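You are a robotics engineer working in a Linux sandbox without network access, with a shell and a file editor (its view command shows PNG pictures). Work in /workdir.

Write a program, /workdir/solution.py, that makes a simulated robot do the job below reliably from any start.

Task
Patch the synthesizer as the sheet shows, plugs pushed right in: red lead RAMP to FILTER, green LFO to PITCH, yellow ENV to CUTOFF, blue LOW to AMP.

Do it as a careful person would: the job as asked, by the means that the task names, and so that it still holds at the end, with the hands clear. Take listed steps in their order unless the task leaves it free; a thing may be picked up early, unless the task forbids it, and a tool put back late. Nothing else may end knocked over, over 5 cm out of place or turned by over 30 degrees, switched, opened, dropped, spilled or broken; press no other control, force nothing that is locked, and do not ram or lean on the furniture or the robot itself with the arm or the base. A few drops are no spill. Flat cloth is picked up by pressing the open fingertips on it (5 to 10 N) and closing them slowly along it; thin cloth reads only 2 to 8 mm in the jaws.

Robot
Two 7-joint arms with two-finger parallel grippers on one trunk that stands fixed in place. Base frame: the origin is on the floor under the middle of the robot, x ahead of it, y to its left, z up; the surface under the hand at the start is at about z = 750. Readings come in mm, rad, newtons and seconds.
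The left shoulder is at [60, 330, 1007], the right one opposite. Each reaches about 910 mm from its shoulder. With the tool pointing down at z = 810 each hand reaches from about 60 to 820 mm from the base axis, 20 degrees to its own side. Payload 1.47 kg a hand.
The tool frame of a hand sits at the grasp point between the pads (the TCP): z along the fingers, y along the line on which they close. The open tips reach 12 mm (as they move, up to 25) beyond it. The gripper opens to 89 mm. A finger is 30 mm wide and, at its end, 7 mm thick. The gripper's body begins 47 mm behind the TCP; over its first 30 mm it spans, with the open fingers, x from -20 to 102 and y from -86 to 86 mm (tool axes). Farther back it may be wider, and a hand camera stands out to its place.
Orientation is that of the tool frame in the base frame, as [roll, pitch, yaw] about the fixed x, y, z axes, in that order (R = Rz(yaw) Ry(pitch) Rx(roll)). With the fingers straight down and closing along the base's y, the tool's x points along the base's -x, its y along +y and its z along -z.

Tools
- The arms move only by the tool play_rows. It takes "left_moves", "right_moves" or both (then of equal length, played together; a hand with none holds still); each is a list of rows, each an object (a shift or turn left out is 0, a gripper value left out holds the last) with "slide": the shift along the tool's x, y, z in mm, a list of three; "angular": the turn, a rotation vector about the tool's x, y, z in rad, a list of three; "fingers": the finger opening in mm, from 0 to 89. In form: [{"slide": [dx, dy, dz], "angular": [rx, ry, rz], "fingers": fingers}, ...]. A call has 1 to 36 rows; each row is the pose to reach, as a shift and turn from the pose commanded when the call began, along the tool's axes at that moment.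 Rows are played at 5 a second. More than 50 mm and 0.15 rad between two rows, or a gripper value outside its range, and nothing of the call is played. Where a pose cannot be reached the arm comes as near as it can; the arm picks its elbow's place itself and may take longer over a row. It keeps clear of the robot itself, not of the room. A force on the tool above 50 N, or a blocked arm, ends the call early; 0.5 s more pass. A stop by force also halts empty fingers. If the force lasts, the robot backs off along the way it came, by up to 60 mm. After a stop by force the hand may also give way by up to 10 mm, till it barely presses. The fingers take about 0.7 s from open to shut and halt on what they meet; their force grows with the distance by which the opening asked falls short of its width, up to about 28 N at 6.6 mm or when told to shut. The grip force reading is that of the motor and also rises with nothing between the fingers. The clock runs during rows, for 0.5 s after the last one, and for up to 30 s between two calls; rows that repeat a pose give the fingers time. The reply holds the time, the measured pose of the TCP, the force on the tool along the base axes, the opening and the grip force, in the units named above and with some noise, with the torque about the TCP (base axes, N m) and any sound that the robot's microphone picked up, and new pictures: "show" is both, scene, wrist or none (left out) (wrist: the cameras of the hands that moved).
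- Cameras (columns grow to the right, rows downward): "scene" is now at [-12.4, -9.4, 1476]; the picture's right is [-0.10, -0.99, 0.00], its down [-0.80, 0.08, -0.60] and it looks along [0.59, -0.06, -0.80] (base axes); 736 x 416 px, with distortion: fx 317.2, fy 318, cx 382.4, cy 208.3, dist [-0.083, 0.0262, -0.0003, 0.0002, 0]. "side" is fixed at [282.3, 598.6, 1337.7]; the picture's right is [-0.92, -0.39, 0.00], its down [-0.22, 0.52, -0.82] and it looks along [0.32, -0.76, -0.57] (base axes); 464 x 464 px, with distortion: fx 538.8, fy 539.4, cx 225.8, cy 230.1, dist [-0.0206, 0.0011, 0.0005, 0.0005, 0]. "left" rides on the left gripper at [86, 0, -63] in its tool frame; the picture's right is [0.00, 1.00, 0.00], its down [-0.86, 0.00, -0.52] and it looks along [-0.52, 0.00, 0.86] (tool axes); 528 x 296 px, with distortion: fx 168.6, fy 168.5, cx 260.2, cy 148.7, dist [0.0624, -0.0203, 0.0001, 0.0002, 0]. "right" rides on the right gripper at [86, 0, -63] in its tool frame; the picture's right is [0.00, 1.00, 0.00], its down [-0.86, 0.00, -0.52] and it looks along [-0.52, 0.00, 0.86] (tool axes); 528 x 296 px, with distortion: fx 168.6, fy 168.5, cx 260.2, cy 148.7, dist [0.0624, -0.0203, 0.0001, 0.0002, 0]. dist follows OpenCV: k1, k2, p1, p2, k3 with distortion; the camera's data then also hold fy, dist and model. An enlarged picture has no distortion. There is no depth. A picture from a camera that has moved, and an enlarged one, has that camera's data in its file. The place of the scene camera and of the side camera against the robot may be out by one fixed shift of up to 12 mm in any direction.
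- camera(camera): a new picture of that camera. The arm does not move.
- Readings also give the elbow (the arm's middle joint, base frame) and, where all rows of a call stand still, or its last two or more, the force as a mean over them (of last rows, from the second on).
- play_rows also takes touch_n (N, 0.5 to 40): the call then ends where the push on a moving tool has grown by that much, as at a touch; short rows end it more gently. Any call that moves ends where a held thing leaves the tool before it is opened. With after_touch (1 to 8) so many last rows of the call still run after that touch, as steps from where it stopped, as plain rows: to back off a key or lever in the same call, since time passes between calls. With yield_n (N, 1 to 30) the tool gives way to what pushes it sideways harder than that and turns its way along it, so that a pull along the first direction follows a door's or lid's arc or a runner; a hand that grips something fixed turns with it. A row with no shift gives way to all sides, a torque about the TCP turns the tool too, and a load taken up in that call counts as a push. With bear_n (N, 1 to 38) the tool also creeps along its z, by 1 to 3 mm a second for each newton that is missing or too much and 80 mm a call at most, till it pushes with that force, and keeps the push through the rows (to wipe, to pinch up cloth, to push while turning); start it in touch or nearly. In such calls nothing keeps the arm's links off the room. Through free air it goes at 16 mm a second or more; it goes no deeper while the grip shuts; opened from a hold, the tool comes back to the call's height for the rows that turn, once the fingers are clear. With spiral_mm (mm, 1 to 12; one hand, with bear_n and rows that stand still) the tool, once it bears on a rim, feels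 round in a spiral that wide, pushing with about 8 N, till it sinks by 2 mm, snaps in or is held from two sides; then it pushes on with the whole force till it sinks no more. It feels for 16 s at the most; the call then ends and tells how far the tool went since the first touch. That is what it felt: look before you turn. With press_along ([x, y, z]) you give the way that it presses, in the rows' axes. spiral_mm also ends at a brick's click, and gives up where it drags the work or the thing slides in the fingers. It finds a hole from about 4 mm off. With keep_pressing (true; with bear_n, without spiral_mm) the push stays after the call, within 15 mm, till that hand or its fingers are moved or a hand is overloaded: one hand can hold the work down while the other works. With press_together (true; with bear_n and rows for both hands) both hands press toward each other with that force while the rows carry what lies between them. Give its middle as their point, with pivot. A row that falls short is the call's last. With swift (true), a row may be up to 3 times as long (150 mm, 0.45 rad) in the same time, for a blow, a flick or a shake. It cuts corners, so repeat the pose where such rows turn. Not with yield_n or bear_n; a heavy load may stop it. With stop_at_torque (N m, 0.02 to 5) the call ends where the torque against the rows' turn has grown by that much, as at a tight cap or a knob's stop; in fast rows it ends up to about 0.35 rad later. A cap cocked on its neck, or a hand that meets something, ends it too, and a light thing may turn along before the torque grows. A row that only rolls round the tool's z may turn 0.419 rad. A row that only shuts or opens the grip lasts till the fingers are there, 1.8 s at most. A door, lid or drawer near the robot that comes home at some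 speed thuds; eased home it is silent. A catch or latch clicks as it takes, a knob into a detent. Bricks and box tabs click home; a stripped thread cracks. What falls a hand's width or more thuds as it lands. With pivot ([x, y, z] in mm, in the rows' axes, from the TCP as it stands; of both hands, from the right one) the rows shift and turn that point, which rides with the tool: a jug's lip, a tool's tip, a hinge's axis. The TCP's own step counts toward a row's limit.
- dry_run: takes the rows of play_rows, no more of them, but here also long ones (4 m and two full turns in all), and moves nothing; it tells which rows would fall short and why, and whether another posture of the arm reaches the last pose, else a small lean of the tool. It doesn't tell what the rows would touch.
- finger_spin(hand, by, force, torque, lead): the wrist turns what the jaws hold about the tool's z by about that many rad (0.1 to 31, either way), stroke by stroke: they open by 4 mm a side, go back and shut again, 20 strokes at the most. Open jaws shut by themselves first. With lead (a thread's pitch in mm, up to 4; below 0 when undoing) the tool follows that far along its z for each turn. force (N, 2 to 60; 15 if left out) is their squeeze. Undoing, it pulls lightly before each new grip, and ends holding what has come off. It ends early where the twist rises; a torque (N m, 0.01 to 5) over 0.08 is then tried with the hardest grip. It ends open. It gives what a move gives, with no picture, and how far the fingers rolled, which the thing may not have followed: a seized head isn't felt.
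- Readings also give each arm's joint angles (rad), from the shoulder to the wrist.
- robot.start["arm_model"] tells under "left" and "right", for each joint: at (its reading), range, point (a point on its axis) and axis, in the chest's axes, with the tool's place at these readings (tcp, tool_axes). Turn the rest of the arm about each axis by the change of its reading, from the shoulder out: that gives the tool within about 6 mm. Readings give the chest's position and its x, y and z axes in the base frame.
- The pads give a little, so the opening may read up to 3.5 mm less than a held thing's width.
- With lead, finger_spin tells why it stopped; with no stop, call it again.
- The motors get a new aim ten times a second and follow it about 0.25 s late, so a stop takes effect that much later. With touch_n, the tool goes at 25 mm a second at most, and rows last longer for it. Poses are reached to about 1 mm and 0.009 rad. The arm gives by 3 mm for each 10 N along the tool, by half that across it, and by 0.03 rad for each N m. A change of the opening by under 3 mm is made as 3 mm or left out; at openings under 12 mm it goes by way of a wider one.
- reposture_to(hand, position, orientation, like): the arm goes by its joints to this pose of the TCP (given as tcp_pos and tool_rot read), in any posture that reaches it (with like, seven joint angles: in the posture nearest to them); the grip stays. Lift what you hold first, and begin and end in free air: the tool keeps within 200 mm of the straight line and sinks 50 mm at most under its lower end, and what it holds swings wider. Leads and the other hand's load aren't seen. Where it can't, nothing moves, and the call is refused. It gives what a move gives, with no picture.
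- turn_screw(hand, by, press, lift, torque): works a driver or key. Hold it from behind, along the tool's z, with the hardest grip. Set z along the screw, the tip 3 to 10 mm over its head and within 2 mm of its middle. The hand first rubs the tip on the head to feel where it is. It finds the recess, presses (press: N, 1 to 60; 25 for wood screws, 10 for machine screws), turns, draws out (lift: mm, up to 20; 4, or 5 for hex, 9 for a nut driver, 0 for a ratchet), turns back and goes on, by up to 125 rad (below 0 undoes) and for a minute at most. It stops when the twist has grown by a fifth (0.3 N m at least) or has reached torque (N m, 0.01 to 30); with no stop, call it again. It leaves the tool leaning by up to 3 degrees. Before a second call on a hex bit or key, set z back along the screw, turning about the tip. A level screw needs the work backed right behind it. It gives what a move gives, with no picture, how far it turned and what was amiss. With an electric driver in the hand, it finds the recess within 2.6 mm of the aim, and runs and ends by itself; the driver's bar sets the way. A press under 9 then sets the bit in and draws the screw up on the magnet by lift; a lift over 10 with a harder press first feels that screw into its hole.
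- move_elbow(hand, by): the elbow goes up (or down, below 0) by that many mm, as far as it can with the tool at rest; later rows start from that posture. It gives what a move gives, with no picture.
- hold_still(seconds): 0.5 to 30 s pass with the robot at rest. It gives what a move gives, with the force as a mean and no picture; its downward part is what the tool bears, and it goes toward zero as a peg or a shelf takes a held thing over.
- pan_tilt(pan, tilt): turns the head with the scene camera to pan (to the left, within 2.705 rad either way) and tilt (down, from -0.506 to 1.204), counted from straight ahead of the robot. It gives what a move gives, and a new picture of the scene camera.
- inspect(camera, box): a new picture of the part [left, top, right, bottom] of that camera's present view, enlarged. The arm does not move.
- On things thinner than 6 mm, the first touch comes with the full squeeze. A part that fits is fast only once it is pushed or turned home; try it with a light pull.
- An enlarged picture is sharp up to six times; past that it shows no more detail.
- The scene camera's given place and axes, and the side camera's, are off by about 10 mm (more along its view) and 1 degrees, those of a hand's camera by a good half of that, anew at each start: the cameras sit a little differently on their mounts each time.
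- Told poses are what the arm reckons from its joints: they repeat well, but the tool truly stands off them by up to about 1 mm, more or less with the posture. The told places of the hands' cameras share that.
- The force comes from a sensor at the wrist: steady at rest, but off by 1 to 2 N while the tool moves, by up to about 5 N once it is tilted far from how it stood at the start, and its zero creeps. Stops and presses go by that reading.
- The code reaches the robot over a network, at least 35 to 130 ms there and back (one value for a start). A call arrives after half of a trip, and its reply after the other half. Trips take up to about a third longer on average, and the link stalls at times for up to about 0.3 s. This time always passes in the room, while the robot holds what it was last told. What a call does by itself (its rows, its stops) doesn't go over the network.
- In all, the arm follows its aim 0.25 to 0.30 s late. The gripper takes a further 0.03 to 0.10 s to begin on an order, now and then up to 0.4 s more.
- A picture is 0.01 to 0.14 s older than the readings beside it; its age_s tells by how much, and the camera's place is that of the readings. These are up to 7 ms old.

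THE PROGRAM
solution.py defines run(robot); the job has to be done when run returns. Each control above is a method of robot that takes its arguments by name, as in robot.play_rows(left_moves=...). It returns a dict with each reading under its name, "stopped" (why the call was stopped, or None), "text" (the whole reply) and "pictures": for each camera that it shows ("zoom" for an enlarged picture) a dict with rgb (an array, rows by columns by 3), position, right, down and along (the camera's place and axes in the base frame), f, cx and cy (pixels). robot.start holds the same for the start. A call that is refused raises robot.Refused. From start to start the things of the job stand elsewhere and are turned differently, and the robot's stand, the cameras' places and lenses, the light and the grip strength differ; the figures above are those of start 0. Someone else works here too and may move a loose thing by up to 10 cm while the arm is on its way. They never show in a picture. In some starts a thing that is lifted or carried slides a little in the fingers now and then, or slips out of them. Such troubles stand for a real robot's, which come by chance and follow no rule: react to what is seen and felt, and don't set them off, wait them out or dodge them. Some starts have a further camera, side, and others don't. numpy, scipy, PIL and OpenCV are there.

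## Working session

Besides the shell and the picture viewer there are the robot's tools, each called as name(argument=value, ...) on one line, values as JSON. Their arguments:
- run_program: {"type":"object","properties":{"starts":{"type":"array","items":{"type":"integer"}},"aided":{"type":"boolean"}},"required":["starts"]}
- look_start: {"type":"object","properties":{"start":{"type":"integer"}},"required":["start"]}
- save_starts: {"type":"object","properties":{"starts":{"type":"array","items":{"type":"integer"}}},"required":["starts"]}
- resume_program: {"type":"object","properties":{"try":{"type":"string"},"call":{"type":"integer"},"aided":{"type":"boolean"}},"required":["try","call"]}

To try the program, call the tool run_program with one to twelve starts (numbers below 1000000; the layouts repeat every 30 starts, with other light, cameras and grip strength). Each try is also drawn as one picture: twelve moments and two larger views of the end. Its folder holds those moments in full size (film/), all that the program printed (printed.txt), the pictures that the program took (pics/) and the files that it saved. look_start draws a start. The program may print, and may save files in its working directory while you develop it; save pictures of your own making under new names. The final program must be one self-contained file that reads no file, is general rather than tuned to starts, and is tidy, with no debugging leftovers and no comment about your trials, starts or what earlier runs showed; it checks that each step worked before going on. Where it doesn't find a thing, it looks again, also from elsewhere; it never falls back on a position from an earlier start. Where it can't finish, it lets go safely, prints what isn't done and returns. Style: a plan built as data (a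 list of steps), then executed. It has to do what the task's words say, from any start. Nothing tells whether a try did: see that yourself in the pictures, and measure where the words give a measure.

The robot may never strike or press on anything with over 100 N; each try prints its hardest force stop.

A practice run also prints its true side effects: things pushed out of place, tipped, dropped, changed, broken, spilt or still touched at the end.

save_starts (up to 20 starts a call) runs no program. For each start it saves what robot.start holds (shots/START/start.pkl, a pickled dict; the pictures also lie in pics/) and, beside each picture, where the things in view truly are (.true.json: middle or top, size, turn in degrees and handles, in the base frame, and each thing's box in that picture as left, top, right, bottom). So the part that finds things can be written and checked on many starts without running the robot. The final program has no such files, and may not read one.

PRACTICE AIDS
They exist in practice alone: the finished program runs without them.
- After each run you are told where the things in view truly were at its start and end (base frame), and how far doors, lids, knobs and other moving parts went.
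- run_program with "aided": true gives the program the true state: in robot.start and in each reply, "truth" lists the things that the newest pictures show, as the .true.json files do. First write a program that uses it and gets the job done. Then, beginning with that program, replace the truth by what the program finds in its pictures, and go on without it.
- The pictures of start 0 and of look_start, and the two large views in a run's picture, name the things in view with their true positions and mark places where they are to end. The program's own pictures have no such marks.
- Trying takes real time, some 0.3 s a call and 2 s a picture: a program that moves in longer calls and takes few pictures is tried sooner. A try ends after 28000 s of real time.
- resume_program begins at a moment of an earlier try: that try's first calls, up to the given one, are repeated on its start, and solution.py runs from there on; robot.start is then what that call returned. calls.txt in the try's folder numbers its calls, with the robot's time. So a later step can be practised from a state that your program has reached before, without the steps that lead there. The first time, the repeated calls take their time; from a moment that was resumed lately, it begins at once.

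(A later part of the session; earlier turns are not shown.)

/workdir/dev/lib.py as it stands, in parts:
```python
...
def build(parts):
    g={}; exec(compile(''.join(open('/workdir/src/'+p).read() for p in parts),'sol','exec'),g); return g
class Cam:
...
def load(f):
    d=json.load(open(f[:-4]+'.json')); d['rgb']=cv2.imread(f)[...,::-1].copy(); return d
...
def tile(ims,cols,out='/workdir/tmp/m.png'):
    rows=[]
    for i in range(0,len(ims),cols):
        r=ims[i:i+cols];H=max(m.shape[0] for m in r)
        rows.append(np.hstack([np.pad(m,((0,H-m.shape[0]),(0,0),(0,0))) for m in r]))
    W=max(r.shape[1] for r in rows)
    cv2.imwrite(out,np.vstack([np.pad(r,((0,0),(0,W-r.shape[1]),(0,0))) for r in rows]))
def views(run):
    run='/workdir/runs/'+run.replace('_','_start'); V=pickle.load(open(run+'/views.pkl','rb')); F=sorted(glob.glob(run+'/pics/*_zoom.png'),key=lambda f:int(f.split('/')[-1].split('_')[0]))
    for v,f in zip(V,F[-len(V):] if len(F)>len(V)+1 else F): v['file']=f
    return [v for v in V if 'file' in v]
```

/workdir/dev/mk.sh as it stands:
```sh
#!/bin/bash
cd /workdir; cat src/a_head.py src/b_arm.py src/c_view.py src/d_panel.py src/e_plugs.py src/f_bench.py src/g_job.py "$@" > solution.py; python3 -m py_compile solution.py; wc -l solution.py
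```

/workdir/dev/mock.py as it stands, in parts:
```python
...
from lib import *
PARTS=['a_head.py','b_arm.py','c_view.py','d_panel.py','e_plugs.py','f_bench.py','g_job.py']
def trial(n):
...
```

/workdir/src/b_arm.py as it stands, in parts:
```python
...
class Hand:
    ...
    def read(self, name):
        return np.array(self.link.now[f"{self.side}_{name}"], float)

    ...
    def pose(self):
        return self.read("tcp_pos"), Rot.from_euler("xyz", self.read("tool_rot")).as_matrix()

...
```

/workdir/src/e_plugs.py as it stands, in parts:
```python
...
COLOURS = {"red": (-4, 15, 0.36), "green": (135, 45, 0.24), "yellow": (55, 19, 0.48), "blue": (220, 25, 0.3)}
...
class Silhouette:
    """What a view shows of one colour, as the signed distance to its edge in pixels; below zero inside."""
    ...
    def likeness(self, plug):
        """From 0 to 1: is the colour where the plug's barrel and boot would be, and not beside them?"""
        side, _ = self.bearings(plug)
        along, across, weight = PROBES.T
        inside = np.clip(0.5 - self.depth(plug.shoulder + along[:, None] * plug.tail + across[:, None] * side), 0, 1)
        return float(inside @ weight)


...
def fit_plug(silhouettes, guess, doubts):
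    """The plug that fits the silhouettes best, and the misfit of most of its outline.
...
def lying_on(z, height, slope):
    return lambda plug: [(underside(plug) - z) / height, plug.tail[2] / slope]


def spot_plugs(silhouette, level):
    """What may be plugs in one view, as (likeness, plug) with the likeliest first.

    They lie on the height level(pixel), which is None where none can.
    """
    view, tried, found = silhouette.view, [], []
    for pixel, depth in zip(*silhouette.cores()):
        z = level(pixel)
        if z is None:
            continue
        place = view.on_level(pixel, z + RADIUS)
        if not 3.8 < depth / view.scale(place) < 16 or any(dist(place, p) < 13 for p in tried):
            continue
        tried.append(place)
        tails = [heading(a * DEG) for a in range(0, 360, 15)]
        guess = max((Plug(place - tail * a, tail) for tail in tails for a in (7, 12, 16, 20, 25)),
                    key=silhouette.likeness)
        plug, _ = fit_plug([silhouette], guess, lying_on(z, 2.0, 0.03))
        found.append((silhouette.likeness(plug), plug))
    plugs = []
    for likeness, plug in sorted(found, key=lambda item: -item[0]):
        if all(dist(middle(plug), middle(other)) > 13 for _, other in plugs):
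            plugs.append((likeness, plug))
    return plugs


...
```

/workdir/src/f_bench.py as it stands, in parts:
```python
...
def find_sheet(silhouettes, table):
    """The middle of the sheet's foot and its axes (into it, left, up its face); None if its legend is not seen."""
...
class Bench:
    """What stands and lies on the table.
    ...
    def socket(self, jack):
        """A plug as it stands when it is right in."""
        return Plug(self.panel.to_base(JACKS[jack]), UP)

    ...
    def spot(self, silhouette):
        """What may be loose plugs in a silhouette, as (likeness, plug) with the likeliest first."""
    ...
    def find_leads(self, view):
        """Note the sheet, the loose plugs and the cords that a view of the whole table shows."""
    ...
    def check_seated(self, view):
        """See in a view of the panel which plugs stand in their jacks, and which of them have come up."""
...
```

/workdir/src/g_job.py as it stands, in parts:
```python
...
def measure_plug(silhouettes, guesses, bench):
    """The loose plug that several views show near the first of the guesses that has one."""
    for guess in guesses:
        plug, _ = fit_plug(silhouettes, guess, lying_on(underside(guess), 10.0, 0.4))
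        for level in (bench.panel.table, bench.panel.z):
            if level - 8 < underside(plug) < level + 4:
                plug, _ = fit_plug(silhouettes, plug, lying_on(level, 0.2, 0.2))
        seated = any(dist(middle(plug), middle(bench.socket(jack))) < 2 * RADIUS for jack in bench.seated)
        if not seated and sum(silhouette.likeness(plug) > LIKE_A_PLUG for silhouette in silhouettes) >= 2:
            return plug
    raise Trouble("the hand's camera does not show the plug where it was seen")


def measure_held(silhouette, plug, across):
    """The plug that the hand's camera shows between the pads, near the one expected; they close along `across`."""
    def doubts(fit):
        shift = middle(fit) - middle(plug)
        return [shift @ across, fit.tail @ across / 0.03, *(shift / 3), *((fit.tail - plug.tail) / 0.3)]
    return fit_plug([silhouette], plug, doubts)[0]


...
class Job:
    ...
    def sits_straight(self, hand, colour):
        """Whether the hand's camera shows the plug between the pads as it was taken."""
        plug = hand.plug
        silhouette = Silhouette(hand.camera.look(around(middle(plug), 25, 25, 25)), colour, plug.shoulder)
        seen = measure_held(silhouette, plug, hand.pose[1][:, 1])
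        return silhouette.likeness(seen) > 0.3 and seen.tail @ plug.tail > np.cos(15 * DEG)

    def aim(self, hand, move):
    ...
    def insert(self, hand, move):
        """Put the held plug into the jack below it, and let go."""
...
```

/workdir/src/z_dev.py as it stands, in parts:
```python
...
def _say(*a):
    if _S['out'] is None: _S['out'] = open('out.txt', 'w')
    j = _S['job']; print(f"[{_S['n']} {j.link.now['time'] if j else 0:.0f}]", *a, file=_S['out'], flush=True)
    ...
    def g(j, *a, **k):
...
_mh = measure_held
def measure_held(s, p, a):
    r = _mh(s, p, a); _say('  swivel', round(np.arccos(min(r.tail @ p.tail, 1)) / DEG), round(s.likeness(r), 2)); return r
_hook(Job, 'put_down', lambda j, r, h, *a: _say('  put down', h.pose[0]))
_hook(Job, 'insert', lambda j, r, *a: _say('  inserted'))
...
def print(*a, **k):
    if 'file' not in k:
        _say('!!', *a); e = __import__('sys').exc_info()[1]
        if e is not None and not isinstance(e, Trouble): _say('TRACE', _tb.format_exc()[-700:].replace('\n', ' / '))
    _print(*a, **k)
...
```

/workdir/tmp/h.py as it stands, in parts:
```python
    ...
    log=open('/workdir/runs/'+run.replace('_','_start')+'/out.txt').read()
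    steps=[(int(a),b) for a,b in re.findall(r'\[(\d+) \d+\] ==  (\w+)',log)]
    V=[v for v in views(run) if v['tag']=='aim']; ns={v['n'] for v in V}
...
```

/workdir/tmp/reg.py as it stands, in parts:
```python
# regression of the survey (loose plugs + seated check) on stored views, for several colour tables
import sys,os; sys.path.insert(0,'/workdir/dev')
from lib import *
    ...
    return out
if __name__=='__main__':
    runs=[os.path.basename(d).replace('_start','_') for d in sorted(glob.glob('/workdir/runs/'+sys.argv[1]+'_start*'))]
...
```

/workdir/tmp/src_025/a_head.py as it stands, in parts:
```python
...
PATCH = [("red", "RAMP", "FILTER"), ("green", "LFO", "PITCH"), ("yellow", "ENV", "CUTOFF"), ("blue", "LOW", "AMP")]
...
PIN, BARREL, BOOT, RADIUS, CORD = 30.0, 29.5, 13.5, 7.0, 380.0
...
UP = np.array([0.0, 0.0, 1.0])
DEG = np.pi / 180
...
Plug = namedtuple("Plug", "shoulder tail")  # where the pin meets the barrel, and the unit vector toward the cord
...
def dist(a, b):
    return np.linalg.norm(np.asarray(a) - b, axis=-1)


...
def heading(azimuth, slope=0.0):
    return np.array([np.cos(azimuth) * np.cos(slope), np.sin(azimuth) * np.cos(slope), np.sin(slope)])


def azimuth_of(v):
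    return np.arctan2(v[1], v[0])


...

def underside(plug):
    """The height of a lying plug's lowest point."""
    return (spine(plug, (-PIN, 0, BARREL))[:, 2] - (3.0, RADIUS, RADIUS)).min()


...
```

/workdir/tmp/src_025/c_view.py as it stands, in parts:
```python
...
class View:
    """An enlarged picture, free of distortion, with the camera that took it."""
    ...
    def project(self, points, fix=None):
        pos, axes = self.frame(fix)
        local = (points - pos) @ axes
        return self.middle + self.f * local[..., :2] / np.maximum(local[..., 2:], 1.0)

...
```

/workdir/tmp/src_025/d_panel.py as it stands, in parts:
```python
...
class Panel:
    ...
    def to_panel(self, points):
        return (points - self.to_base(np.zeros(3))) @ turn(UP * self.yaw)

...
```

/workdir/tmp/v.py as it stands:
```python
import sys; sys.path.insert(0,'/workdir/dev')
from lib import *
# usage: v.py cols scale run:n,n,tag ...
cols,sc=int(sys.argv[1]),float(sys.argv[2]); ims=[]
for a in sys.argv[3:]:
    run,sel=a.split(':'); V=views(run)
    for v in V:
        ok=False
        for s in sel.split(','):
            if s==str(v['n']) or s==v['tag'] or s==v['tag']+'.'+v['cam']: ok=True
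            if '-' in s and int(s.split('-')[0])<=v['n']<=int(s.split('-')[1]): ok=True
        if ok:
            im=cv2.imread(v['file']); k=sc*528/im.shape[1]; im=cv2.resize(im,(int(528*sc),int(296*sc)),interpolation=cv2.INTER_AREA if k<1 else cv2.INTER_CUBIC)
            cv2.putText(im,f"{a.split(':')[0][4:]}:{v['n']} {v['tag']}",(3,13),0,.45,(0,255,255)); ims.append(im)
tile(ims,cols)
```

View /workdir/tmp/m.png

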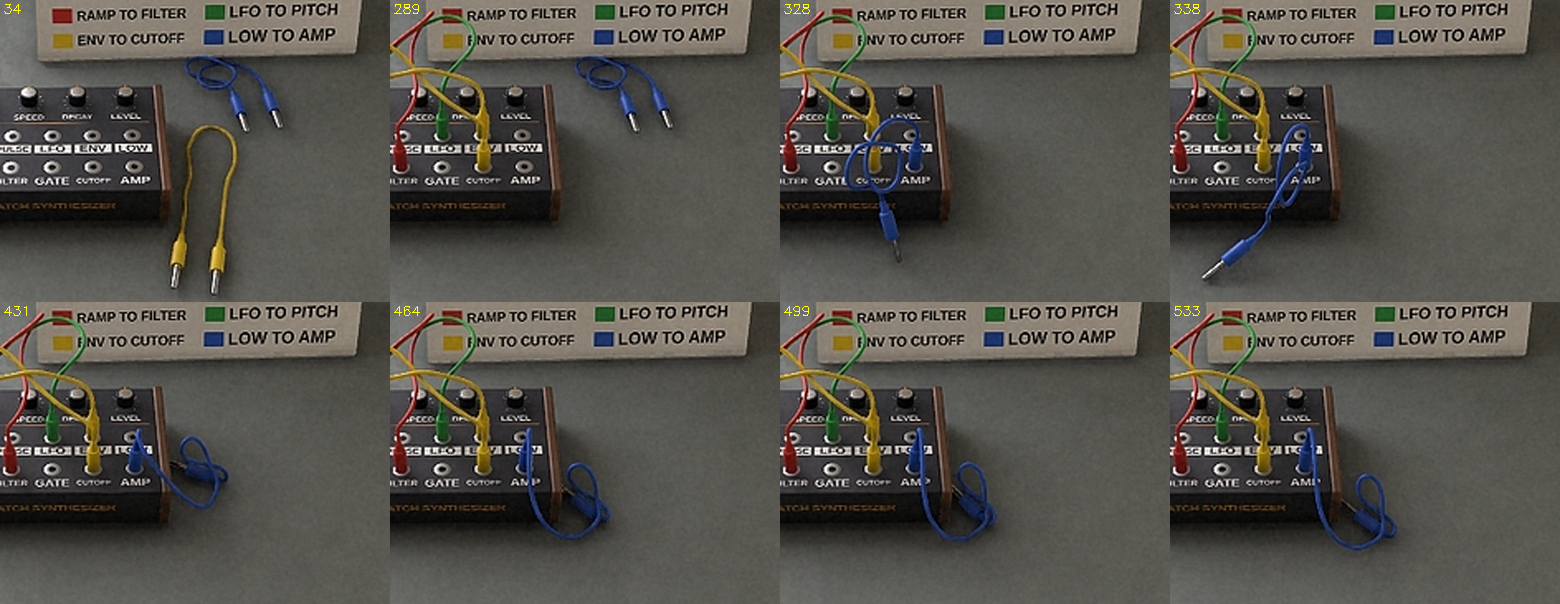

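```bash
cd /workdir; sed -n '339,376p' runs/027_start51/calls.log | cut -c1-230; grep -A12 "^\[339" runs/027_start51/out.txt | cut -c1-220; python3 tmp/v.py 3 1.0 027_51:342,344,351,359,360,367,378,389,397
```

```text
339 None survey inspect 
340 749.9 pick_up reposture_to r [487.4, -39.3, 896.5] F[-0.4, -0.2, 0.3] op 23.7 0.0 q[0.5 0.1 0.1 2.1 0.1 0.7 1.4]    
341 750.7 pick_up play_rows r [487.4, -40.5, 896.4] F[-0.4, -0.1, 0.2] op 23.7 0.0 q[0.5 0.1 0.1 2.2 0.1 0.7 1.4]    
342 None pick_up inspect 
343 752.1 pick_up play_rows r [539.6, 5.7, 908.6] F[-0.6, -0.1, 0.0] op 23.7 0.1 q[0.5 0.3 0.1 1.8 0.1 0.8 1.4]    
344 None pick_up inspect 
345 757.0 pick_up reposture_to r [398.0, 19.4, 1343.4] F[-0.2, 0.2, -0.3] op 23.7 0.0 q[ 1.1  0.  -0.1  1.1 -0.5  1.7 -0.3]    
346 758.6 pick_up reposture_to r [506.1, 19.8, 905.8] F[-0.7, 0.2, -0.7] op 23.7 0.0 q[ 0.9  0.5 -0.   1.6 -0.6  1.3 -1. ]    
347 759.4 pick_up play_rows r [506.2, 20.0, 906.4] F[-0.4, 0.3, 0.1] op 23.7 0.0 q[ 0.9  0.5 -0.   1.6 -0.5  1.3 -1. ]    
348 760.4 pick_up play_rows r [506.1, 20.7, 885.4] F[-0.2, 0.2, -0.7] op 23.7 0.1 q[ 0.9  0.5 -0.   1.6 -0.6  1.3 -1. ]    
349 761.7 pick_up play_rows r [505.9, 20.3, 886.1] F[-0.7, 0.2, -0.2] op 27.6 0.0 q[ 0.9  0.5 -0.   1.6 -0.6  1.3 -1. ]    
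350 765.1 pick_up play_rows r [506.2, 20.5, 820.6] F[-0.4, -0.1, 0.0] op 27.6 0.1 q[ 0.9  0.6 -0.   1.6 -0.6  1.2 -0.9] {'touch_n': 4.0}   
351 None pick_up inspect 
352 766.9 close_on play_rows r [506.0, 20.7, 798.0] F[-0.2, 0.1, -0.2] op 27.6 0.0 q[ 0.9  0.7 -0.   1.6 -0.6  1.1 -0.9] {'touch_n': 4.0}   
353 769.5 close_on play_rows r [506.7, 20.8, 784.4] F[-0.4, 0.1, -0.1] op 27.6 0.0 q[ 0.9  0.7 -0.   1.6 -0.6  1.1 -0.9] {'touch_n': 4.0}   
354 771.0 close_on play_rows r [506.7, 20.8, 784.4] F[-0.3, -0.1, -0.1] op 14.0 28.1 q[ 0.9  0.7 -0.   1.6 -0.6  1.1 -0.9]    
355 776.2 lift play_rows r [519.7, 8.8, 893.1] F[-0.1, 0.0, -0.7] op 13.7 27.3 q[ 0.8  0.5 -0.   1.6 -0.6  1.3 -1. ] {'touch_n': 4.0}   
356 779.1 carry reposture_to r [514.4, -42.8, 1117.6] F[0.0, -0.7, -0.2] op 13.7 27.9 q[ 0.2  0.4 -0.   1.3  0.9  1.9 -1.9]    
357 780.6 carry reposture_to r [655.9, -88.5, 926.4] F[-0.4, -0.5, 0.0] op 13.7 28.2 q[-0.   0.9  0.1  1.2  1.3  1.7 -2.2]    
358 781.3 carry play_rows r [656.2, -88.4, 926.6] F[-0.3, -0.5, 0.3] op 13.7 27.7 q[-0.   0.9  0.1  1.2  1.3  1.7 -2.2]    
359 None aim inspect 
360 None aim inspect 
361 784.4 insert play_rows r [656.2, -90.5, 874.0] F[-0.3, -0.4, 0.2] op 13.7 28.1 q[-0.   1.   0.1  1.2  1.2  1.6 -2.3] {'touch_n': 6.0}   
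362 785.6 find_hole play_rows r [657.0, -90.9, 866.0] F[-0.2, -0.3, 0.2] op 13.7 27.9 q[-0.   1.1  0.1  1.2  1.2  1.6 -2.3] {'touch_n': 4.0}   
363 788.3 find_hole play_rows r [656.5, -89.3, 860.3] F[0.2, 0.2, 2.2] op 13.7 28.4 q[-0.   1.1  0.1  1.2  1.2  1.6 -2.3] {'touch_n': 3.0}  stopped in row 11 (right hand): the force on the tool changed by as much as was asked; the
364 791.6 find_hole play_rows r [657.4, -88.4, 850.3] F[-0.2, 0.0, 2.7] op 13.7 27.6 q[-0.   1.1  0.1  1.2  1.2  1.6 -2.3] {'bear_n': 4.0}  stopped in row 4 (right hand): it sank and bears again, or is held from two sides; the com
365 800.7 push_home play_rows r [658.4, -92.1, 839.3] F[-0.7, -0.2, 2.6] op 13.7 27.8 q[-0.1  1.2  0.1  1.1  1.2  1.7 -2.3] {'bear_n': 25.0}  stopped in row 4 (right hand): it sank and bears again, or is held from two sides; the c
366 804.7 push_home play_rows r [658.8, -92.6, 838.8] F[-9.2, -7.8, 25.8] op 14.0 27.5 q[-0.1  1.2  0.1  1.1  1.2  1.7 -2.3] {'touch_n': 28.0}   
367 None push_home inspect 
368 807.2 push_home play_rows r [658.9, -92.6, 838.9] F[0.2, -0.4, 0.4] op 19.6 0.0 q[-0.1  1.2  0.1  1.1  1.2  1.7 -2.3]    
369 808.2 push_home play_rows r [659.1, -91.5, 830.0] F[-0.3, -0.4, 0.4] op 19.6 0.0 q[-0.1  1.2  0.1  1.1  1.2  1.7 -2.3]    
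370 809.7 push_home play_rows r [659.1, -91.5, 830.0] F[-0.3, -0.5, 0.4] op 0.0 22.8 q[-0.1  1.2  0.1  1.1  1.2  1.7 -2.3]    
371 811.3 insert play_rows r [659.1, -91.5, 830.0] F[-0.4, -0.6, 0.2] op 24.1 0.1 q[-0.1  1.2  0.1  1.1  1.2  1.7 -2.3]    
372 813.1 insert play_rows r [666.5, -122.4, 842.6] F[0.0, -0.5, 0.3] op 24.1 0.0 q[-0.1  1.2  0.1  1.   1.2  1.7 -2.3]    
373 819.3 insert play_rows r [691.6, -215.6, 938.0] F[-0.1, -0.3, -0.1] op 24.1 0.1 q[-0.3  1.3  0.1  0.7  1.2  1.9 -2. ] {'touch_n': 4.0}   
374 825.2 take_stock play_rows r [691.5, -214.8, 1065.8] F[-0.3, -0.5, 0.0] op 24.1 0.0 q[-0.3  1.1  0.2  0.6  1.2  2.  -1.8] {'touch_n': 4.0}   
375 828.1 take_stock reposture_to r [339.3, -345.4, 1129.9] F[0.0, -0.2, 0.3] op 24.1 0.1 q[ 0.4 -0.7 -0.3  2.1 -0.2  1.7  0.2]    
376 828.9 take_stock play_rows r [339.7, -345.1, 1130.1] F[0.0, 0.1, 0.2] op 24.1 0.0 q[ 0.4 -0.7 -0.3  2.1 -0.2  1.7  0.2]    
[339 745] survey [652.6  20.5  -0.8] 7 b516,20,-50
[339 745] ==  blue LOW AMP
[339 745]   grasp right lean 3 (10.0, 28, 3.5) cost 3.4  [515.6  20.  757.9] [ 6.4 -7.7  0.1] err along/across/z [  2.8 -10.5  -8. ] yaw -136 slope 23/0
[344 752]   grasp right lean 9 (0.0, 28, 6.0) cost 4.0  [522.   -5.9 777.1] [-4.7  7.8 -4.1] err along/across/z [-13.1 -10.9   8.5] yaw 35 slope 23/-24
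[354 771]   shut 14.0 28.1 err along/across/z [-12.8 -11.1   7.8] yaw 35 slope 23/-23 dz [0.3 0.2 0. ]
[358 781]   carried az 105 [-0.   0.9  0.1  1.2  1.3  1.7 -2.2]
[359 781]   swivel 3 0.48
[360 781]   jack [ 0.6 -1.9  0. ]
[360 781]   hold err along/across/z [ -0.8   1.3 -17. ] yaw 90 slope -89/90 CORD
[364 792]   hole True [ 1.6 -1.2 18.8]
[366 805]   *  804.7 push_home play_rows r [658.8, -92.6, 838.8] F[-9.2, -7.8, 25.8] op 14.0 27.5 q[-0.1  1.2  0.1  1.1  1.2  1.7 -2.3] {'touch_n': 28.0}   
[367 805]   swivel 2 0.47
[373 819] !! push a blue plug into LOW: the fingers shut to 0.0 mm, which is not a plug's barrel
[378 829] survey [652.6  20.4  -0.7] 7 b691,-46,-139
[378 829] ==  blue LOW AMP
```

View /workdir/tmp/m.png

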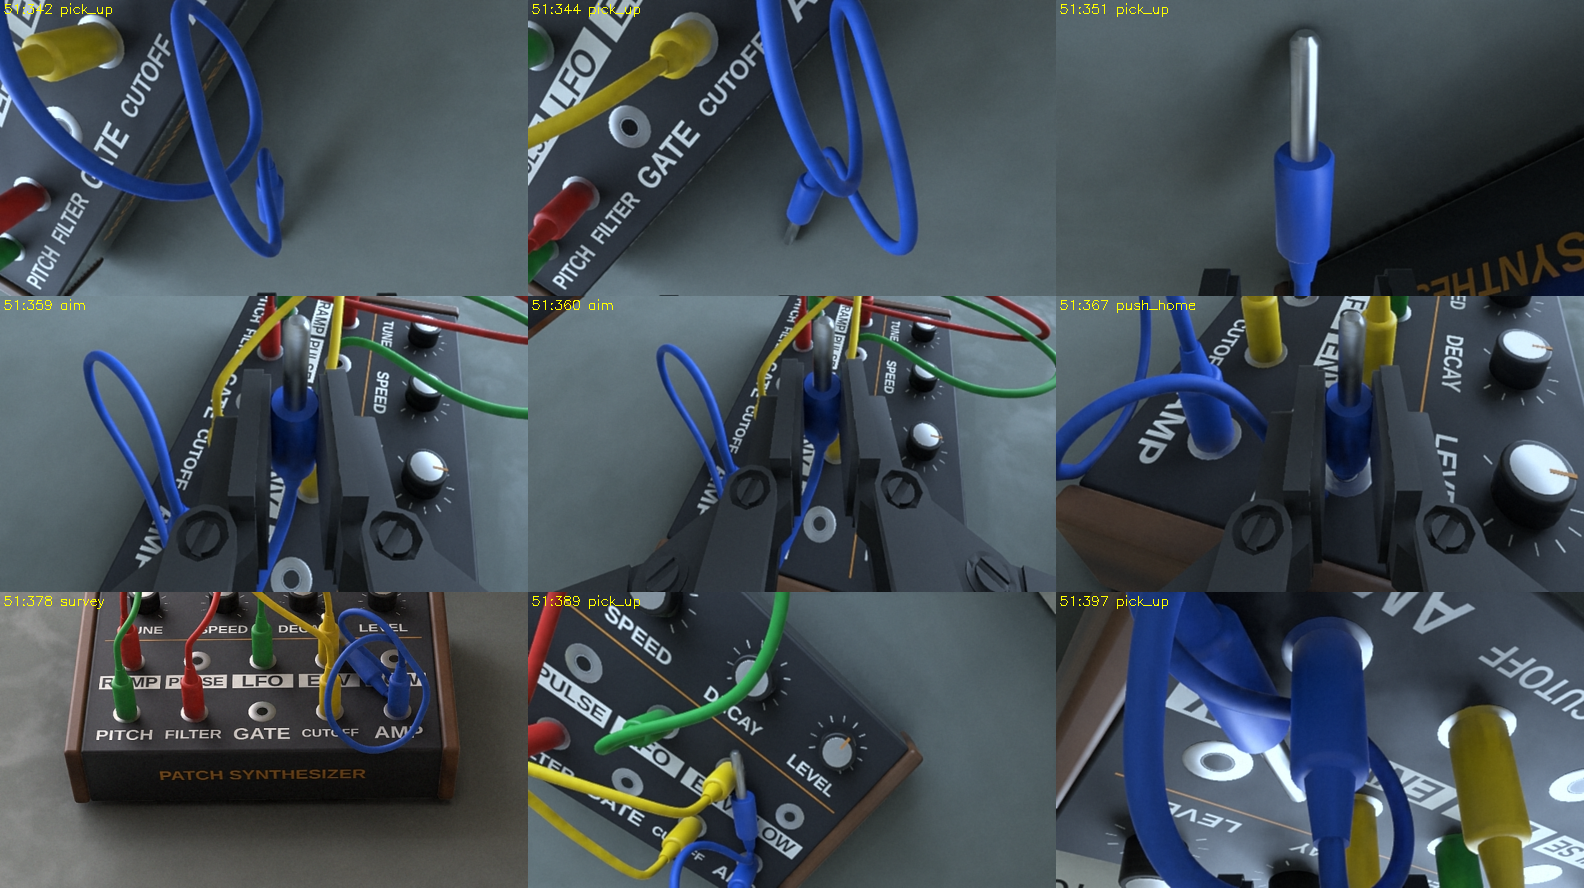

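```bash
cd /workdir; tmp/o.sh 025_21 | tail -22 | cut -c1-250; python3 - <<'E'
import sys; sys.path.insert(0,'/workdir/dev')
from lib import *
ims=[]
V=[v for v in views('025_21') if v['tag']=='survey' and v['n']>270][0::2]
for v in V[:12]:
        im=cv2.imread(v['file']); H,W=im.shape[:2]
        c=im[int(H*.12):int(H*.62),int(W*.40):int(W*.76)]; c=cv2.resize(c,None,fx=390/c.shape[1],fy=390/c.shape[1],interpolation=cv2.INTER_CUBIC); cv2.putText(c,str(v['n']),(3,13),0,.45,(0,255,255)); ims.append(c)
tile(ims,4)
E
```

```text
36 FILTER l L3 (694,311) lay(425,161) az30 t1 h(-2,-1,19) ok
75 RAMP l L9 (452,106) az-83 t2 h(-1,-1,18) ok
106 PITCH l L9 (494,208) lay(403,114) az-82 t1 h(0,0,19) ok
145 LFO | 145 FORCED | 152 *  328.3 unplug play_rows l [602.9, 132.0, 873.7] F[-0.6, 0.6, -0.2] op 13.9 28.0 q[-0.2  0.6  0.2  2.   1.6  1.2 -2.6] {'touch_n' | 153 UNPLUGGED left lay(414,177) az-90 t1 h(0,-1,18) ok
178 LFO l L9 (383,221) az22 t2 h(-3,-1,20) ok
210 CUTOFF r L9 (500,-156) lay(403,-53) az98 sw11 0.93 t1 h(0,0,22) ok
249 ENV r L9 (431,-54) az75 t2 h(1,0,21) ok
279 AMP r L-12 0.0, 20, 6.0 RELOC(736,-211) lay(409,-129) put(532,-266,792)
311 AMP r L21 0.0, 20, 6.0 (512,-278) lay(400,-66) az90 J? t1 CORD h(2,2,20) ok
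349 LOW | 349 no grasp | 356 *  811.5 unplug play_rows r [607.2, -89.9, 874.1] F[-0.1, -0.5, 0.1] op 13.7 27.5 q[-0.   0.8  0.   1.7  1.4  1.5 -2.4] {'touch_n' | 357 UNPLUGGED right lay(411,-3) az98 J? t1 CORD h(-2,1,14) ok
383 LOW | 383 no grasp | 390 *  905.6 unplug play_rows r [605.5, -90.0, 873.4] F[-0.5, -0.3, 0.4] op 13.9 28.0 q[-0.2  0.7  0.2  1.8  1.4  1.3 -2.5] {'touch_n' | 391 UNPLUGGED right lay(441,54) az105 t0 CORD h(2,-1,19) ok
416 LOW | 416 no grasp | 423 *  995.6 unplug play_rows r [610.0, -88.9, 873.9] F[-0.1, -0.8, 0.1] op 13.9 28.0 q[ 0.   0.9 -0.   1.5  1.3  1.6 -2.4] {'touch_n' | 424 UNPLUGGED right lay(400,-66) az97 J? t0 CORD h(0,1,18) ok
450 LOW | 450 no grasp | 457 *  1083.2 unplug play_rows r [604.7, -90.1, 874.1] F[-0.4, -0.6, 0.4] op 13.7 28.4 q[-0.1  0.7  0.2  1.8  1.4  1.4 -2.5] {'touch_n | 458 UNPLUGGED right lay(409,-129) az90 sw9 0.7 t0 CORD h(5,0,21) [475: 846.4 NO] sw10 0.
487 LOW | 487 no grasp | 494 *  1184.1 unplug play_rows r [607.1, -89.2, 874.6] F[-0.4, -0.2, 0.1] op 15.6 27.6 q[-0.   0.8  0.   1.7  1.4  1.5 -2.4] {'touch_n | 495 UNPLUGGED right lay(411,-3) az90 sw10 0.87 t1 | 511 the lead slipped out of the righ
517 AMP r L-25 0.0, 20, 6.0 RELOC(658,-70) lay(438,-187) put(413,-16,783)
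551 AMP r L9 (343,-97) lay(482,-233) az-15 t3 h(-1,-2,22) [582: 846.6 NO] [587: 848.2 NO] put(429,-114,778) | 595 the blue plug did not snap into AMP
600 AMP r L9 (411,-120) lay(487,99) az60 t2 h(-6,0,21) ok
638 LOW | 649 a finger came down on something beside the pl
654 LOW r L-25 0.0, 20, 6.0 RELOC(530,-34) put(608,-253,785)
682 LOW | 687 the hand's camera does not show the plug wher
692 LOW | 697 the hand's camera does not show the plug wher
702 LOW | 702 no grasp | 709 *  1668.2 unplug play_rows r [608.0, -90.2, 873.5] F[-1.1, -1.0, 0.3] op 13.9 28.2 q[-0.1  0.8  0.2  1.6  1.3  1.4 -2.4] {'touch_n | 710 UNPLUGGED right lay(400,-66) az90 J? t1 CORD h(0,0,20) ok | 735 push a blue plug int
```

View /workdir/tmp/m.png

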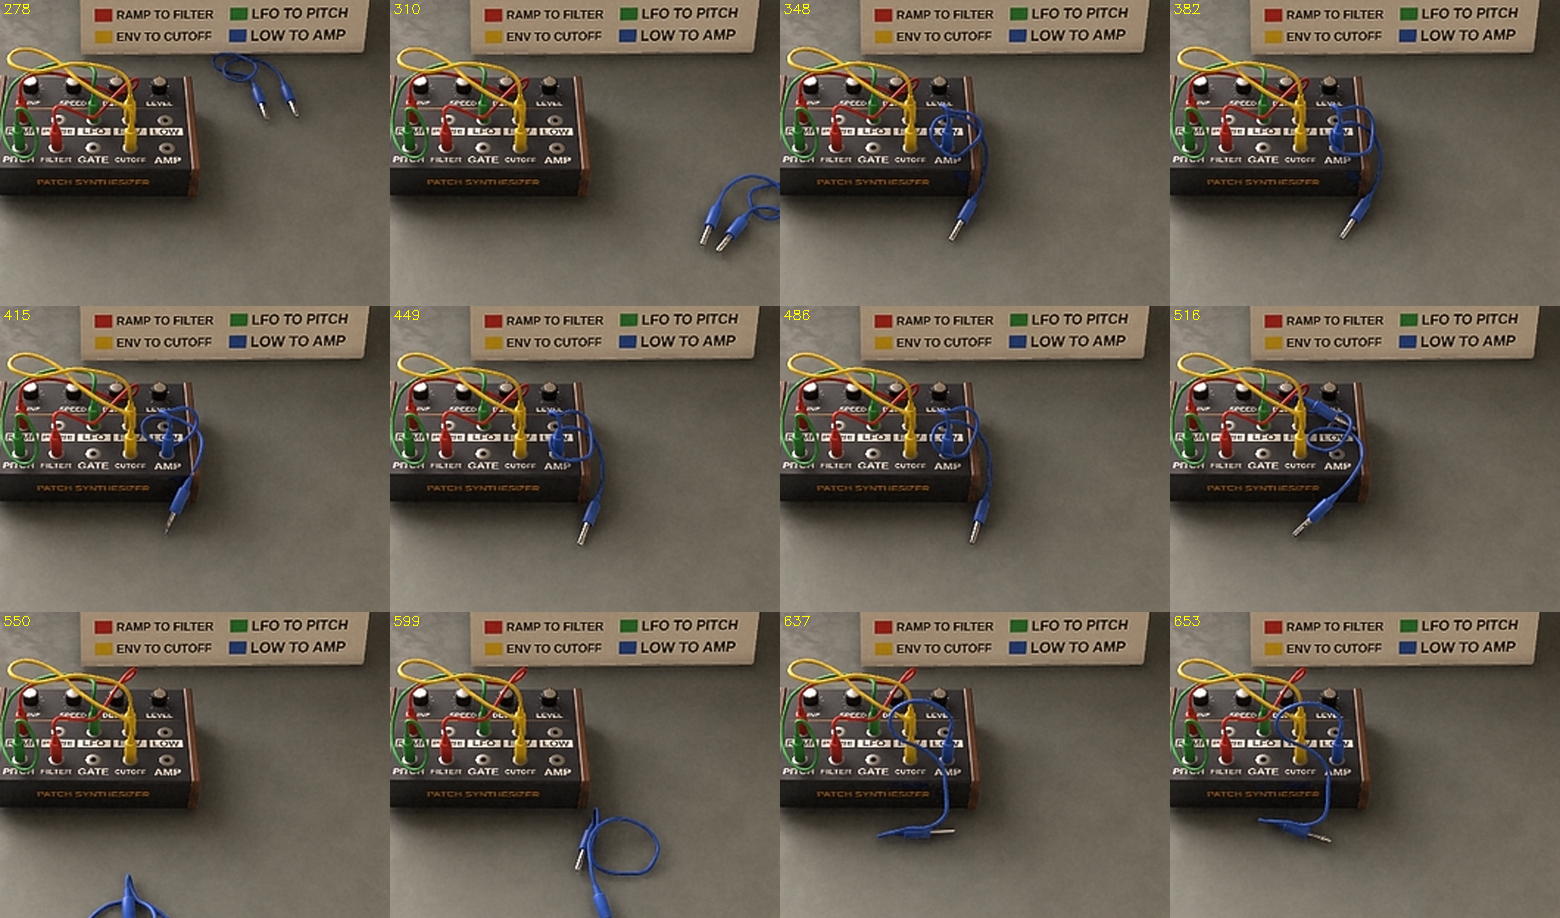

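```bash
cd /workdir; cat > tmp/c21.py <<'E'
import sys,os; sys.path.insert(0,'/workdir/dev')
from lib import *
G=build(['a_head.py','b_arm.py','c_view.py','d_panel.py','e_plugs.py','f_bench.py']); globals().update(G)
def mk(v):
    c=Cam(v['cam']); c.fix=v['fix']; return View(c,load(v['file']))
for run,ns in (('027_51',(328,338,377,431)),('025_21',(348,382,415,449,486,637))):
  for w in views(run):
    if w['n'] in ns:
        b=Bench(0); b.panel.pose,b.panel.z=w['panel']
        b.seated={j:c for c,*js in PATCH for j in js if j!='LOW'}
        view=mk(w); S={c:Silhouette(view,c,b.socket('LFO').shoulder) for c in COLOURS}; b.sheet=find_sheet(S,b.panel.table)
        print(run,w['n'],'true',[(b.panel.to_panel(np.array(t['centre'])).round().tolist(),round(t['yaw']-90),t['tilt']) for t in w['truth'] if t['name']=='blue plug' and abs(t['centre'][2]-812.5)>2])
        for l,p in b.spot(S['blue'])[:3]:
            q,_=fit_plug([S['blue']],p,lying_on(750,2,.3))
            print('    ',round(l,2),b.panel.to_panel(p.shoulder+6.5*p.tail).round(),round(azimuth_of(p.tail)/DEG),'| free slope',b.panel.to_panel(q.shoulder+6.5*q.tail).round(),round(np.arcsin(q.tail[2])/DEG),round(S['blue'].likeness(q),2))
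E
python3 tmp/c21.py
```

```text
027_51 328 true [([-120.0, -65.0, -25.0], 59, 32)]
     0.87 [-100.  -63.  -48.] 14 | free slope [-118.  -62.  -25.] 49 1.0
     0.65 [ 236. -204.  -50.] -103 | free slope [ 236. -204.  -50.] 0 0.65
     0.58 [-76. -38.   7.] -132 | free slope [-27. -39. -49.] 5 0.49
027_51 338 true [([-143.0, -9.0, -40.0], 86, 67)]
     0.97 [-133.   -7.  -48.] -50 | free slope [-144.   -8.  -34.] 32 1.0
     0.66 [-67. -65.   7.] 164 | free slope [-16. -69. -47.] 11 0.74
     0.64 [ 233. -203.  -49.] -102 | free slope [ 233. -202.  -49.] 2 0.64
027_51 377 true [([-6.0, -63.0, 12.0], -186, 105)]
     0.66 [ 35. -70.   7.] -139 | free slope [ 91. -75. -45.] -10 0.71
     0.65 [ 237. -203.  -51.] -102 | free slope [ 237. -203.  -51.] 1 0.65
     0.5 [ -4. -60.   7.] -14 | free slope [ 52. -62. -49.] 0 0.48
027_51 431 true [([-4.0, -162.0, -49.0], -118, 90)]
     0.64 [ 234. -203.  -49.] -103 | free slope [ 234. -203.  -49.] 0 0.65
     0.54 [ -12. -177.  -49.] -9 | free slope [ -33. -173.  -29.] 42 0.51
     0.37 [ 446. -385.  -49.] 167 | free slope [ 419. -375.  -39.] 23 0.62
025_21 348 true [([-118.0, -112.0, -49.0], -19, 82)]
     0.98 [-113. -111.  -49.] -29 | free slope [-113. -111.  -49.] 7 0.99
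     0.85 [  -9. -125.    7.] 51 | free slope [  45. -135.  -49.] -3 0.72
     0.63 [  8. -90.   7.] -107 | free slope [ 65. -94. -47.] -6 0.42
025_21 382 true [([-116.0, -115.0, -49.0], -24, 82)]
     0.99 [-111. -114.  -49.] -33 | free slope [-110. -114.  -50.] 6 1.0
     0.56 [  14. -140.  -49.] -4 | free slope [  15. -141.  -50.] 0 0.57
     0.55 [ 13. -97.   7.] -94 | free slope [  75. -101.  -50.] 3 0.72
025_21 415 true [([-107.0, -102.0, -31.0], -46, 47)]
     0.89 [ -90. -103.  -48.] -25 | free slope [-108. -100.  -26.] 49 0.99
     0.7 [ 14. -87.   7.] -117 | free slope [ 66. -93. -42.] 20 0.69
025_21 449 true [([-112.0, -131.0, -48.0], -12, 80)]
     0.99 [-106. -130.  -49.] -21 | free slope [-108. -130.  -47.] 12 1.0
     0.53 [  12. -143.  -49.] 8 | free slope [   5. -143.  -45.] 15 0.64
025_21 486 true [([-110.0, -131.0, -48.0], -9, 81)]
     0.96 [-105. -130.  -49.] -19 | free slope [-105. -130.  -50.] 5 0.98
     0.56 [  5. -88.   7.] -110 | free slope [ 63. -93. -48.] -6 0.55
025_21 637 true [([-122.0, -64.0, -50.0], -267, 90)]
     0.99 [-118.  -62.  -48.] 97 | free slope [-120.  -61.  -47.] 11 1.0
```

```bash
cd /workdir; python3 - <<'E'
import re
def sub(f,a,b):
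    s=open(f).read(); assert s.count(a)==1,(f,a,s.count(a)); open(f,'w').write(s.replace(a,b))
sub('src/a_head.py','''def underside(plug):''','''def end_for_end(plug):
    return Plug(plug.shoulder + plug.tail * BARREL, -plug.tail)


def underside(plug):''')
sub('src/e_plugs.py','''        plug, _ = fit_plug([silhouette], guess, lying_on(z, 2.0, 0.03))
        found.append((silhouette.likeness(plug), plug))
''','''        plug, _ = fit_plug([silhouette], guess, lying_on(z, 2.0, 0.03))
        leaning, _ = fit_plug([silhouette], plug, lying_on(z, 2.0, 0.3))
        if leaning.tail[2] > 0.4 and silhouette.likeness(leaning) > max(silhouette.likeness(plug), 0.9):
            plug = leaning
        found.append((silhouette.likeness(plug), plug))
''')
sub('src/e_plugs.py','They lie on the height level(pixel), which is None where none can.','They lie on the height level(pixel), or stand on it with their pins; it is None where none can.')
sub('src/g_job.py','''    for guess in guesses:
        plug, _ = fit_plug(silhouettes, guess, lying_on(underside(guess), 10.0, 0.4))
        for level in (bench.panel.table, bench.panel.z):
            if level - 8 < underside(plug) < level + 4:
                plug, _ = fit_plug(silhouettes, plug, lying_on(level, 0.2, 0.2))
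        seated''','''    def fitted(guess):
        fit, _ = fit_plug(silhouettes, guess, lying_on(underside(guess), 10.0, 0.4))
        for level in (bench.panel.table, bench.panel.z):
            if level - 8 < underside(fit) < level + 4:
                fit, _ = fit_plug(silhouettes, fit, lying_on(level, 0.2, 0.2))
        return fit

    for first in map(fitted, guesses):
        plug = max(first, fitted(end_for_end(first)), key=lambda fit: sum(s.likeness(fit) for s in silhouettes))
        seated''')
E
cat > tmp/flip.py <<'E'
import sys,os; sys.path.insert(0,'/workdir/dev')
from lib import *
from multiprocessing import Pool
G=build(['a_head.py','b_arm.py','c_view.py','d_panel.py','e_plugs.py','f_bench.py','g_job.py']); globals().update(G)
def mk(v):
    c=Cam(v['cam']); c.fix=v['fix']; return View(c,load(v['file']))
import re
def job(run):
    out=[]; V=views(run)
    steps=[(int(m[1]),m[2]) for m in re.finditer(r'\[(\d+) \d+\] ==  (\w+)',open('/workdir/runs/'+run.replace('_','_start')+'/out.txt').read())]
    for i,v in enumerate(V):
        colour=[c for n,c in steps if n<=v['n']][-1:]
        if not colour: continue
        colour=colour[0]
        if v['tag'] in('aim','push_home') and V[i-1]['tag']!='aim' and v['held']:
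            pos,rot=v['pose']; plug=Plug(pos+rot@v['held'][0],rot@v['held'][1]); s=Silhouette(mk(v),colour,plug.shoulder)
            seen=measure_held(s,plug,rot[:,1]); fl=measure_held(s,end_for_end(plug),rot[:,1])
            out.append(('held',round(s.likeness(seen)-s.likeness(fl),2),round(s.likeness(seen),2),run,v['n']))
        if v['tag']=='pick_up' and V[i-1]['tag']=='pick_up' and V[i-2]['tag']!='pick_up':
            T=[t for t in v['truth'] if t['name']==colour+' plug']
            if not T: continue
            view=mk(v); t=min(T,key=lambda t:dist(view.project(np.array(t['centre'])),view.size/2))
            if not 80<t['tilt']<100: continue
            tail=heading((t['yaw']-90)*DEG); g=Plug(np.array(t['centre'])-6.5*tail,tail)
            ss=[Silhouette(mk(w),colour,g.shoulder) for w in (V[i-1],v)]
            a,_=fit_plug(ss,g,lying_on(underside(g),10,.4)); b,_=fit_plug(ss,end_for_end(a),lying_on(underside(g),10,.4))
            L=lambda p:sum(s.likeness(p) for s in ss)
            if b.tail@a.tail<0: out.append(('lying',round(L(a)-L(b),2),round(L(a),2),run,v['n']))
    return out
if __name__=='__main__':
    runs=[os.path.basename(d).replace('_start','_') for d in sorted(glob.glob('/workdir/runs/'+sys.argv[1]+'_start*'))]
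    with Pool(2) as P: R=sum(P.map(job,runs),[])
    for k in ('held','lying'):
        r=sorted(x[1:] for x in R if x[0]==k); print(k,len(r),np.percentile([x[0] for x in r],[5,50,95]),r[:10])
E
time python3 tmp/flip.py '02[57]'
```

```text
held 242 [0.03 0.17 0.3 ] [(-0.48, 0.48, '027_51', 359), (-0.09, 0.59, '025_24', 443), (-0.03, 0.53, '025_8', 495), (-0.03, 0.57, '025_8', 708), (-0.03, 0.7, '025_24', 636), (-0.02, 0.54, '025_8', 642), (-0.01, 0.7, '027_34', 165), (0.0, 0.7, '025_13', 208), (0.0, 0.7, '027_40', 260), (0.01, 0.6, '025_10', 214)]
lying 234 [-0.77  0.77  0.85] [(-0.99, 0.71, '027_51', 412), (-0.9, 1.1, '027_54', 193), (-0.88, 1.12, '027_56', 340), (-0.83, 1.17, '025_1', 193), (-0.82, 1.18, '025_5', 332), (-0.82, 1.18, '027_36', 81), (-0.81, 1.19, '025_1', 122), (-0.81, 1.19, '025_24', 79), (-0.81, 1.19, '027_34', 81), (-0.79, 1.21, '025_8', 297)]
real	0m19.438s
user	0m36.686s
sys	0m1.289s
```

```bash
cd /workdir; python3 - <<'E'
def sub(f,a,b):
    s=open(f).read(); assert s.count(a)==1,(f,a,s.count(a)); open(f,'w').write(s.replace(a,b))
sub('src/g_job.py','''        seen = measure_held(silhouette, plug, hand.pose[1][:, 1])
        return silhouette.likeness(seen) > 0.3 and seen.tail @ plug.tail > np.cos(15 * DEG)
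''','''        seen, upside_down = (measure_held(silhouette, way, hand.pose[1][:, 1]) for way in (plug, end_for_end(plug)))
        least = max(0.3, silhouette.likeness(upside_down) - 0.25)
        return silhouette.likeness(seen) > least and seen.tail @ plug.tail > np.cos(15 * DEG)
''')
sub('src/z_dev.py',"""    r = _mh(s, p, a); _say(""","""    r = _mh(s, p, a)
    if p.tail[2] > 0: _say(""")
sub('src/z_dev.py',"""round(s.likeness(r), 2)); return r""","""round(s.likeness(r), 2))
    return r""")
E
cat > tmp/reg.py <<'E'
# regression of the survey (loose plugs + seated check) on stored views
import sys,os; sys.path.insert(0,'/workdir/dev')
from lib import *
from multiprocessing import Pool
G=build(['a_head.py','b_arm.py','c_view.py','d_panel.py','e_plugs.py','f_bench.py']); globals().update(G)
def mk(v):
    c=Cam(v['cam']); c.fix=v['fix']; return View(c,load(v['file']))
def job(run):
    out=[]; sheet=None
    V=[v for v in views(run) if v['tag']=='survey']
    for w,v in list(zip(V[0::2],V[1::2])):
        if not v['truth']: continue
        b=Bench(0); b.panel.pose,b.panel.z=v['panel']; b.sheet=sheet
        for colour,*jacks in PATCH:
            for j in jacks:
                if any(dist(t['centre'],b.socket(j).shoulder+6.5*UP)<5 for t in v['truth'] if t['name']==colour+' plug'): b.entered[j]=colour; b.home.add(j)
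        true=dict(b.entered); b.check_seated(mk(v))
        for j in true:
            if j not in b.home: out.append(('forgot',run,v['n'],j))
        b.seated=true; b.find_leads(mk(w)); sheet=b.sheet
        for c in COLOURS:
            T=[t for t in w['truth'] if t['name']==c+' plug' and not any(dist(t['centre'],b.socket(j).shoulder+6.5*UP)<5 for j in true)]
            for t in T:
                if t['centre'][2]>800: continue
                d=[(dist(p.shoulder+6.5*p.tail,t['centre']),p) for p in b.loose[c]]
                e,p=min(d,key=lambda x:x[0]) if d else (99,None)
                if e>25: out.append(('missed',run,w['n'],c))
                elif abs(np.arcsin(p.tail[2])/DEG-(90-t['tilt']))>20: out.append(('slope',run,w['n'],c+f"{np.arcsin(p.tail[2])/DEG:.0f}/{90-t['tilt']:.0f}"))
                else: out.append(('ok',e))
    return out
if __name__=='__main__':
    runs=[os.path.basename(d).replace('_start','_') for d in sorted(glob.glob('/workdir/runs/'+sys.argv[1]+'_start*'))]
    with Pool(2) as P: R=sum(P.map(job,runs),[])
    print(Counter(r[0] for r in R),np.percentile([r[1] for r in R if r[0]=='ok'],[50,90,99]))
    print('  ',' '.join(f"{r[0][:2]}:{r[1]}:{r[2]}{r[3]}" for r in R if r[0]!='ok'))
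E
time python3 tmp/reg.py '02[57]'
```

```text
Counter({'ok': 1118, 'slope': 45, 'missed': 20}) [ 3.83  5.48 10.2 ]
   sl:025_12:35yellow36/0 sl:025_12:74yellow36/0 sl:025_12:74yellow36/0 sl:025_12:112yellow36/0 sl:025_12:150yellow36/0 sl:025_12:150yellow36/0 sl:025_12:183yellow35/0 sl:025_12:183yellow36/0 sl:025_12:215yellow36/0 sl:025_12:215yellow36/0 sl:025_18:203blue26/0 sl:025_18:247yellow39/13 sl:025_18:279yellow39/11 mi:025_2:35yellow sl:025_2:74green30/0 sl:025_2:138yellow38/0 mi:025_2:177yellow mi:025_2:209yellow mi:025_21:550blue mi:025_21:599blue mi:025_21:734blue mi:025_5:457yellow mi:025_5:467yellow mi:025_5:476yellow mi:025_5:486yellow mi:025_5:495yellow mi:025_5:539yellow sl:025_8:617blue28/0 sl:027_34:35yellow38/0 sl:027_34:74yellow37/0 sl:027_34:107yellow38/0 sl:027_34:146yellow37/0 sl:027_34:181yellow38/0 sl:027_40:35red25/0 sl:027_40:35yellow36/0 sl:027_40:74yellow36/0 sl:027_40:108yellow26/0 sl:027_40:108yellow34/0 sl:027_40:188yellow32/0 sl:027_40:188yellow35/0 sl:027_40:208yellow36/0 sl:027_40:241yellow36/0 sl:027_40:273yellow35/0 mi:027_49:214blue mi:027_49:246blue sl:027_51:75red1/26 mi:027_51:148green mi:027_51:431blue mi:027_51:464blue mi:027_51:499blue mi:027_51:533blue mi:027_51:553blue sl:027_56:35yellow33/0 sl:027_56:35blue31/0 sl:027_56:74yellow33/0 sl:027_56:109yellow33/0 sl:027_56:148yellow34/0 sl:027_56:148blue31/0 sl:027_56:180yellow33/0 sl:027_56:375blue32/0 sl:027_56:386blue32/0 sl:027_56:440blue32/0 sl:027_56:440blue31/0 sl:027_56:448blue31/0 sl:027_56:464blue31/0
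real	1m19.013s
user	2m23.776s
sys	0m10.691s
```

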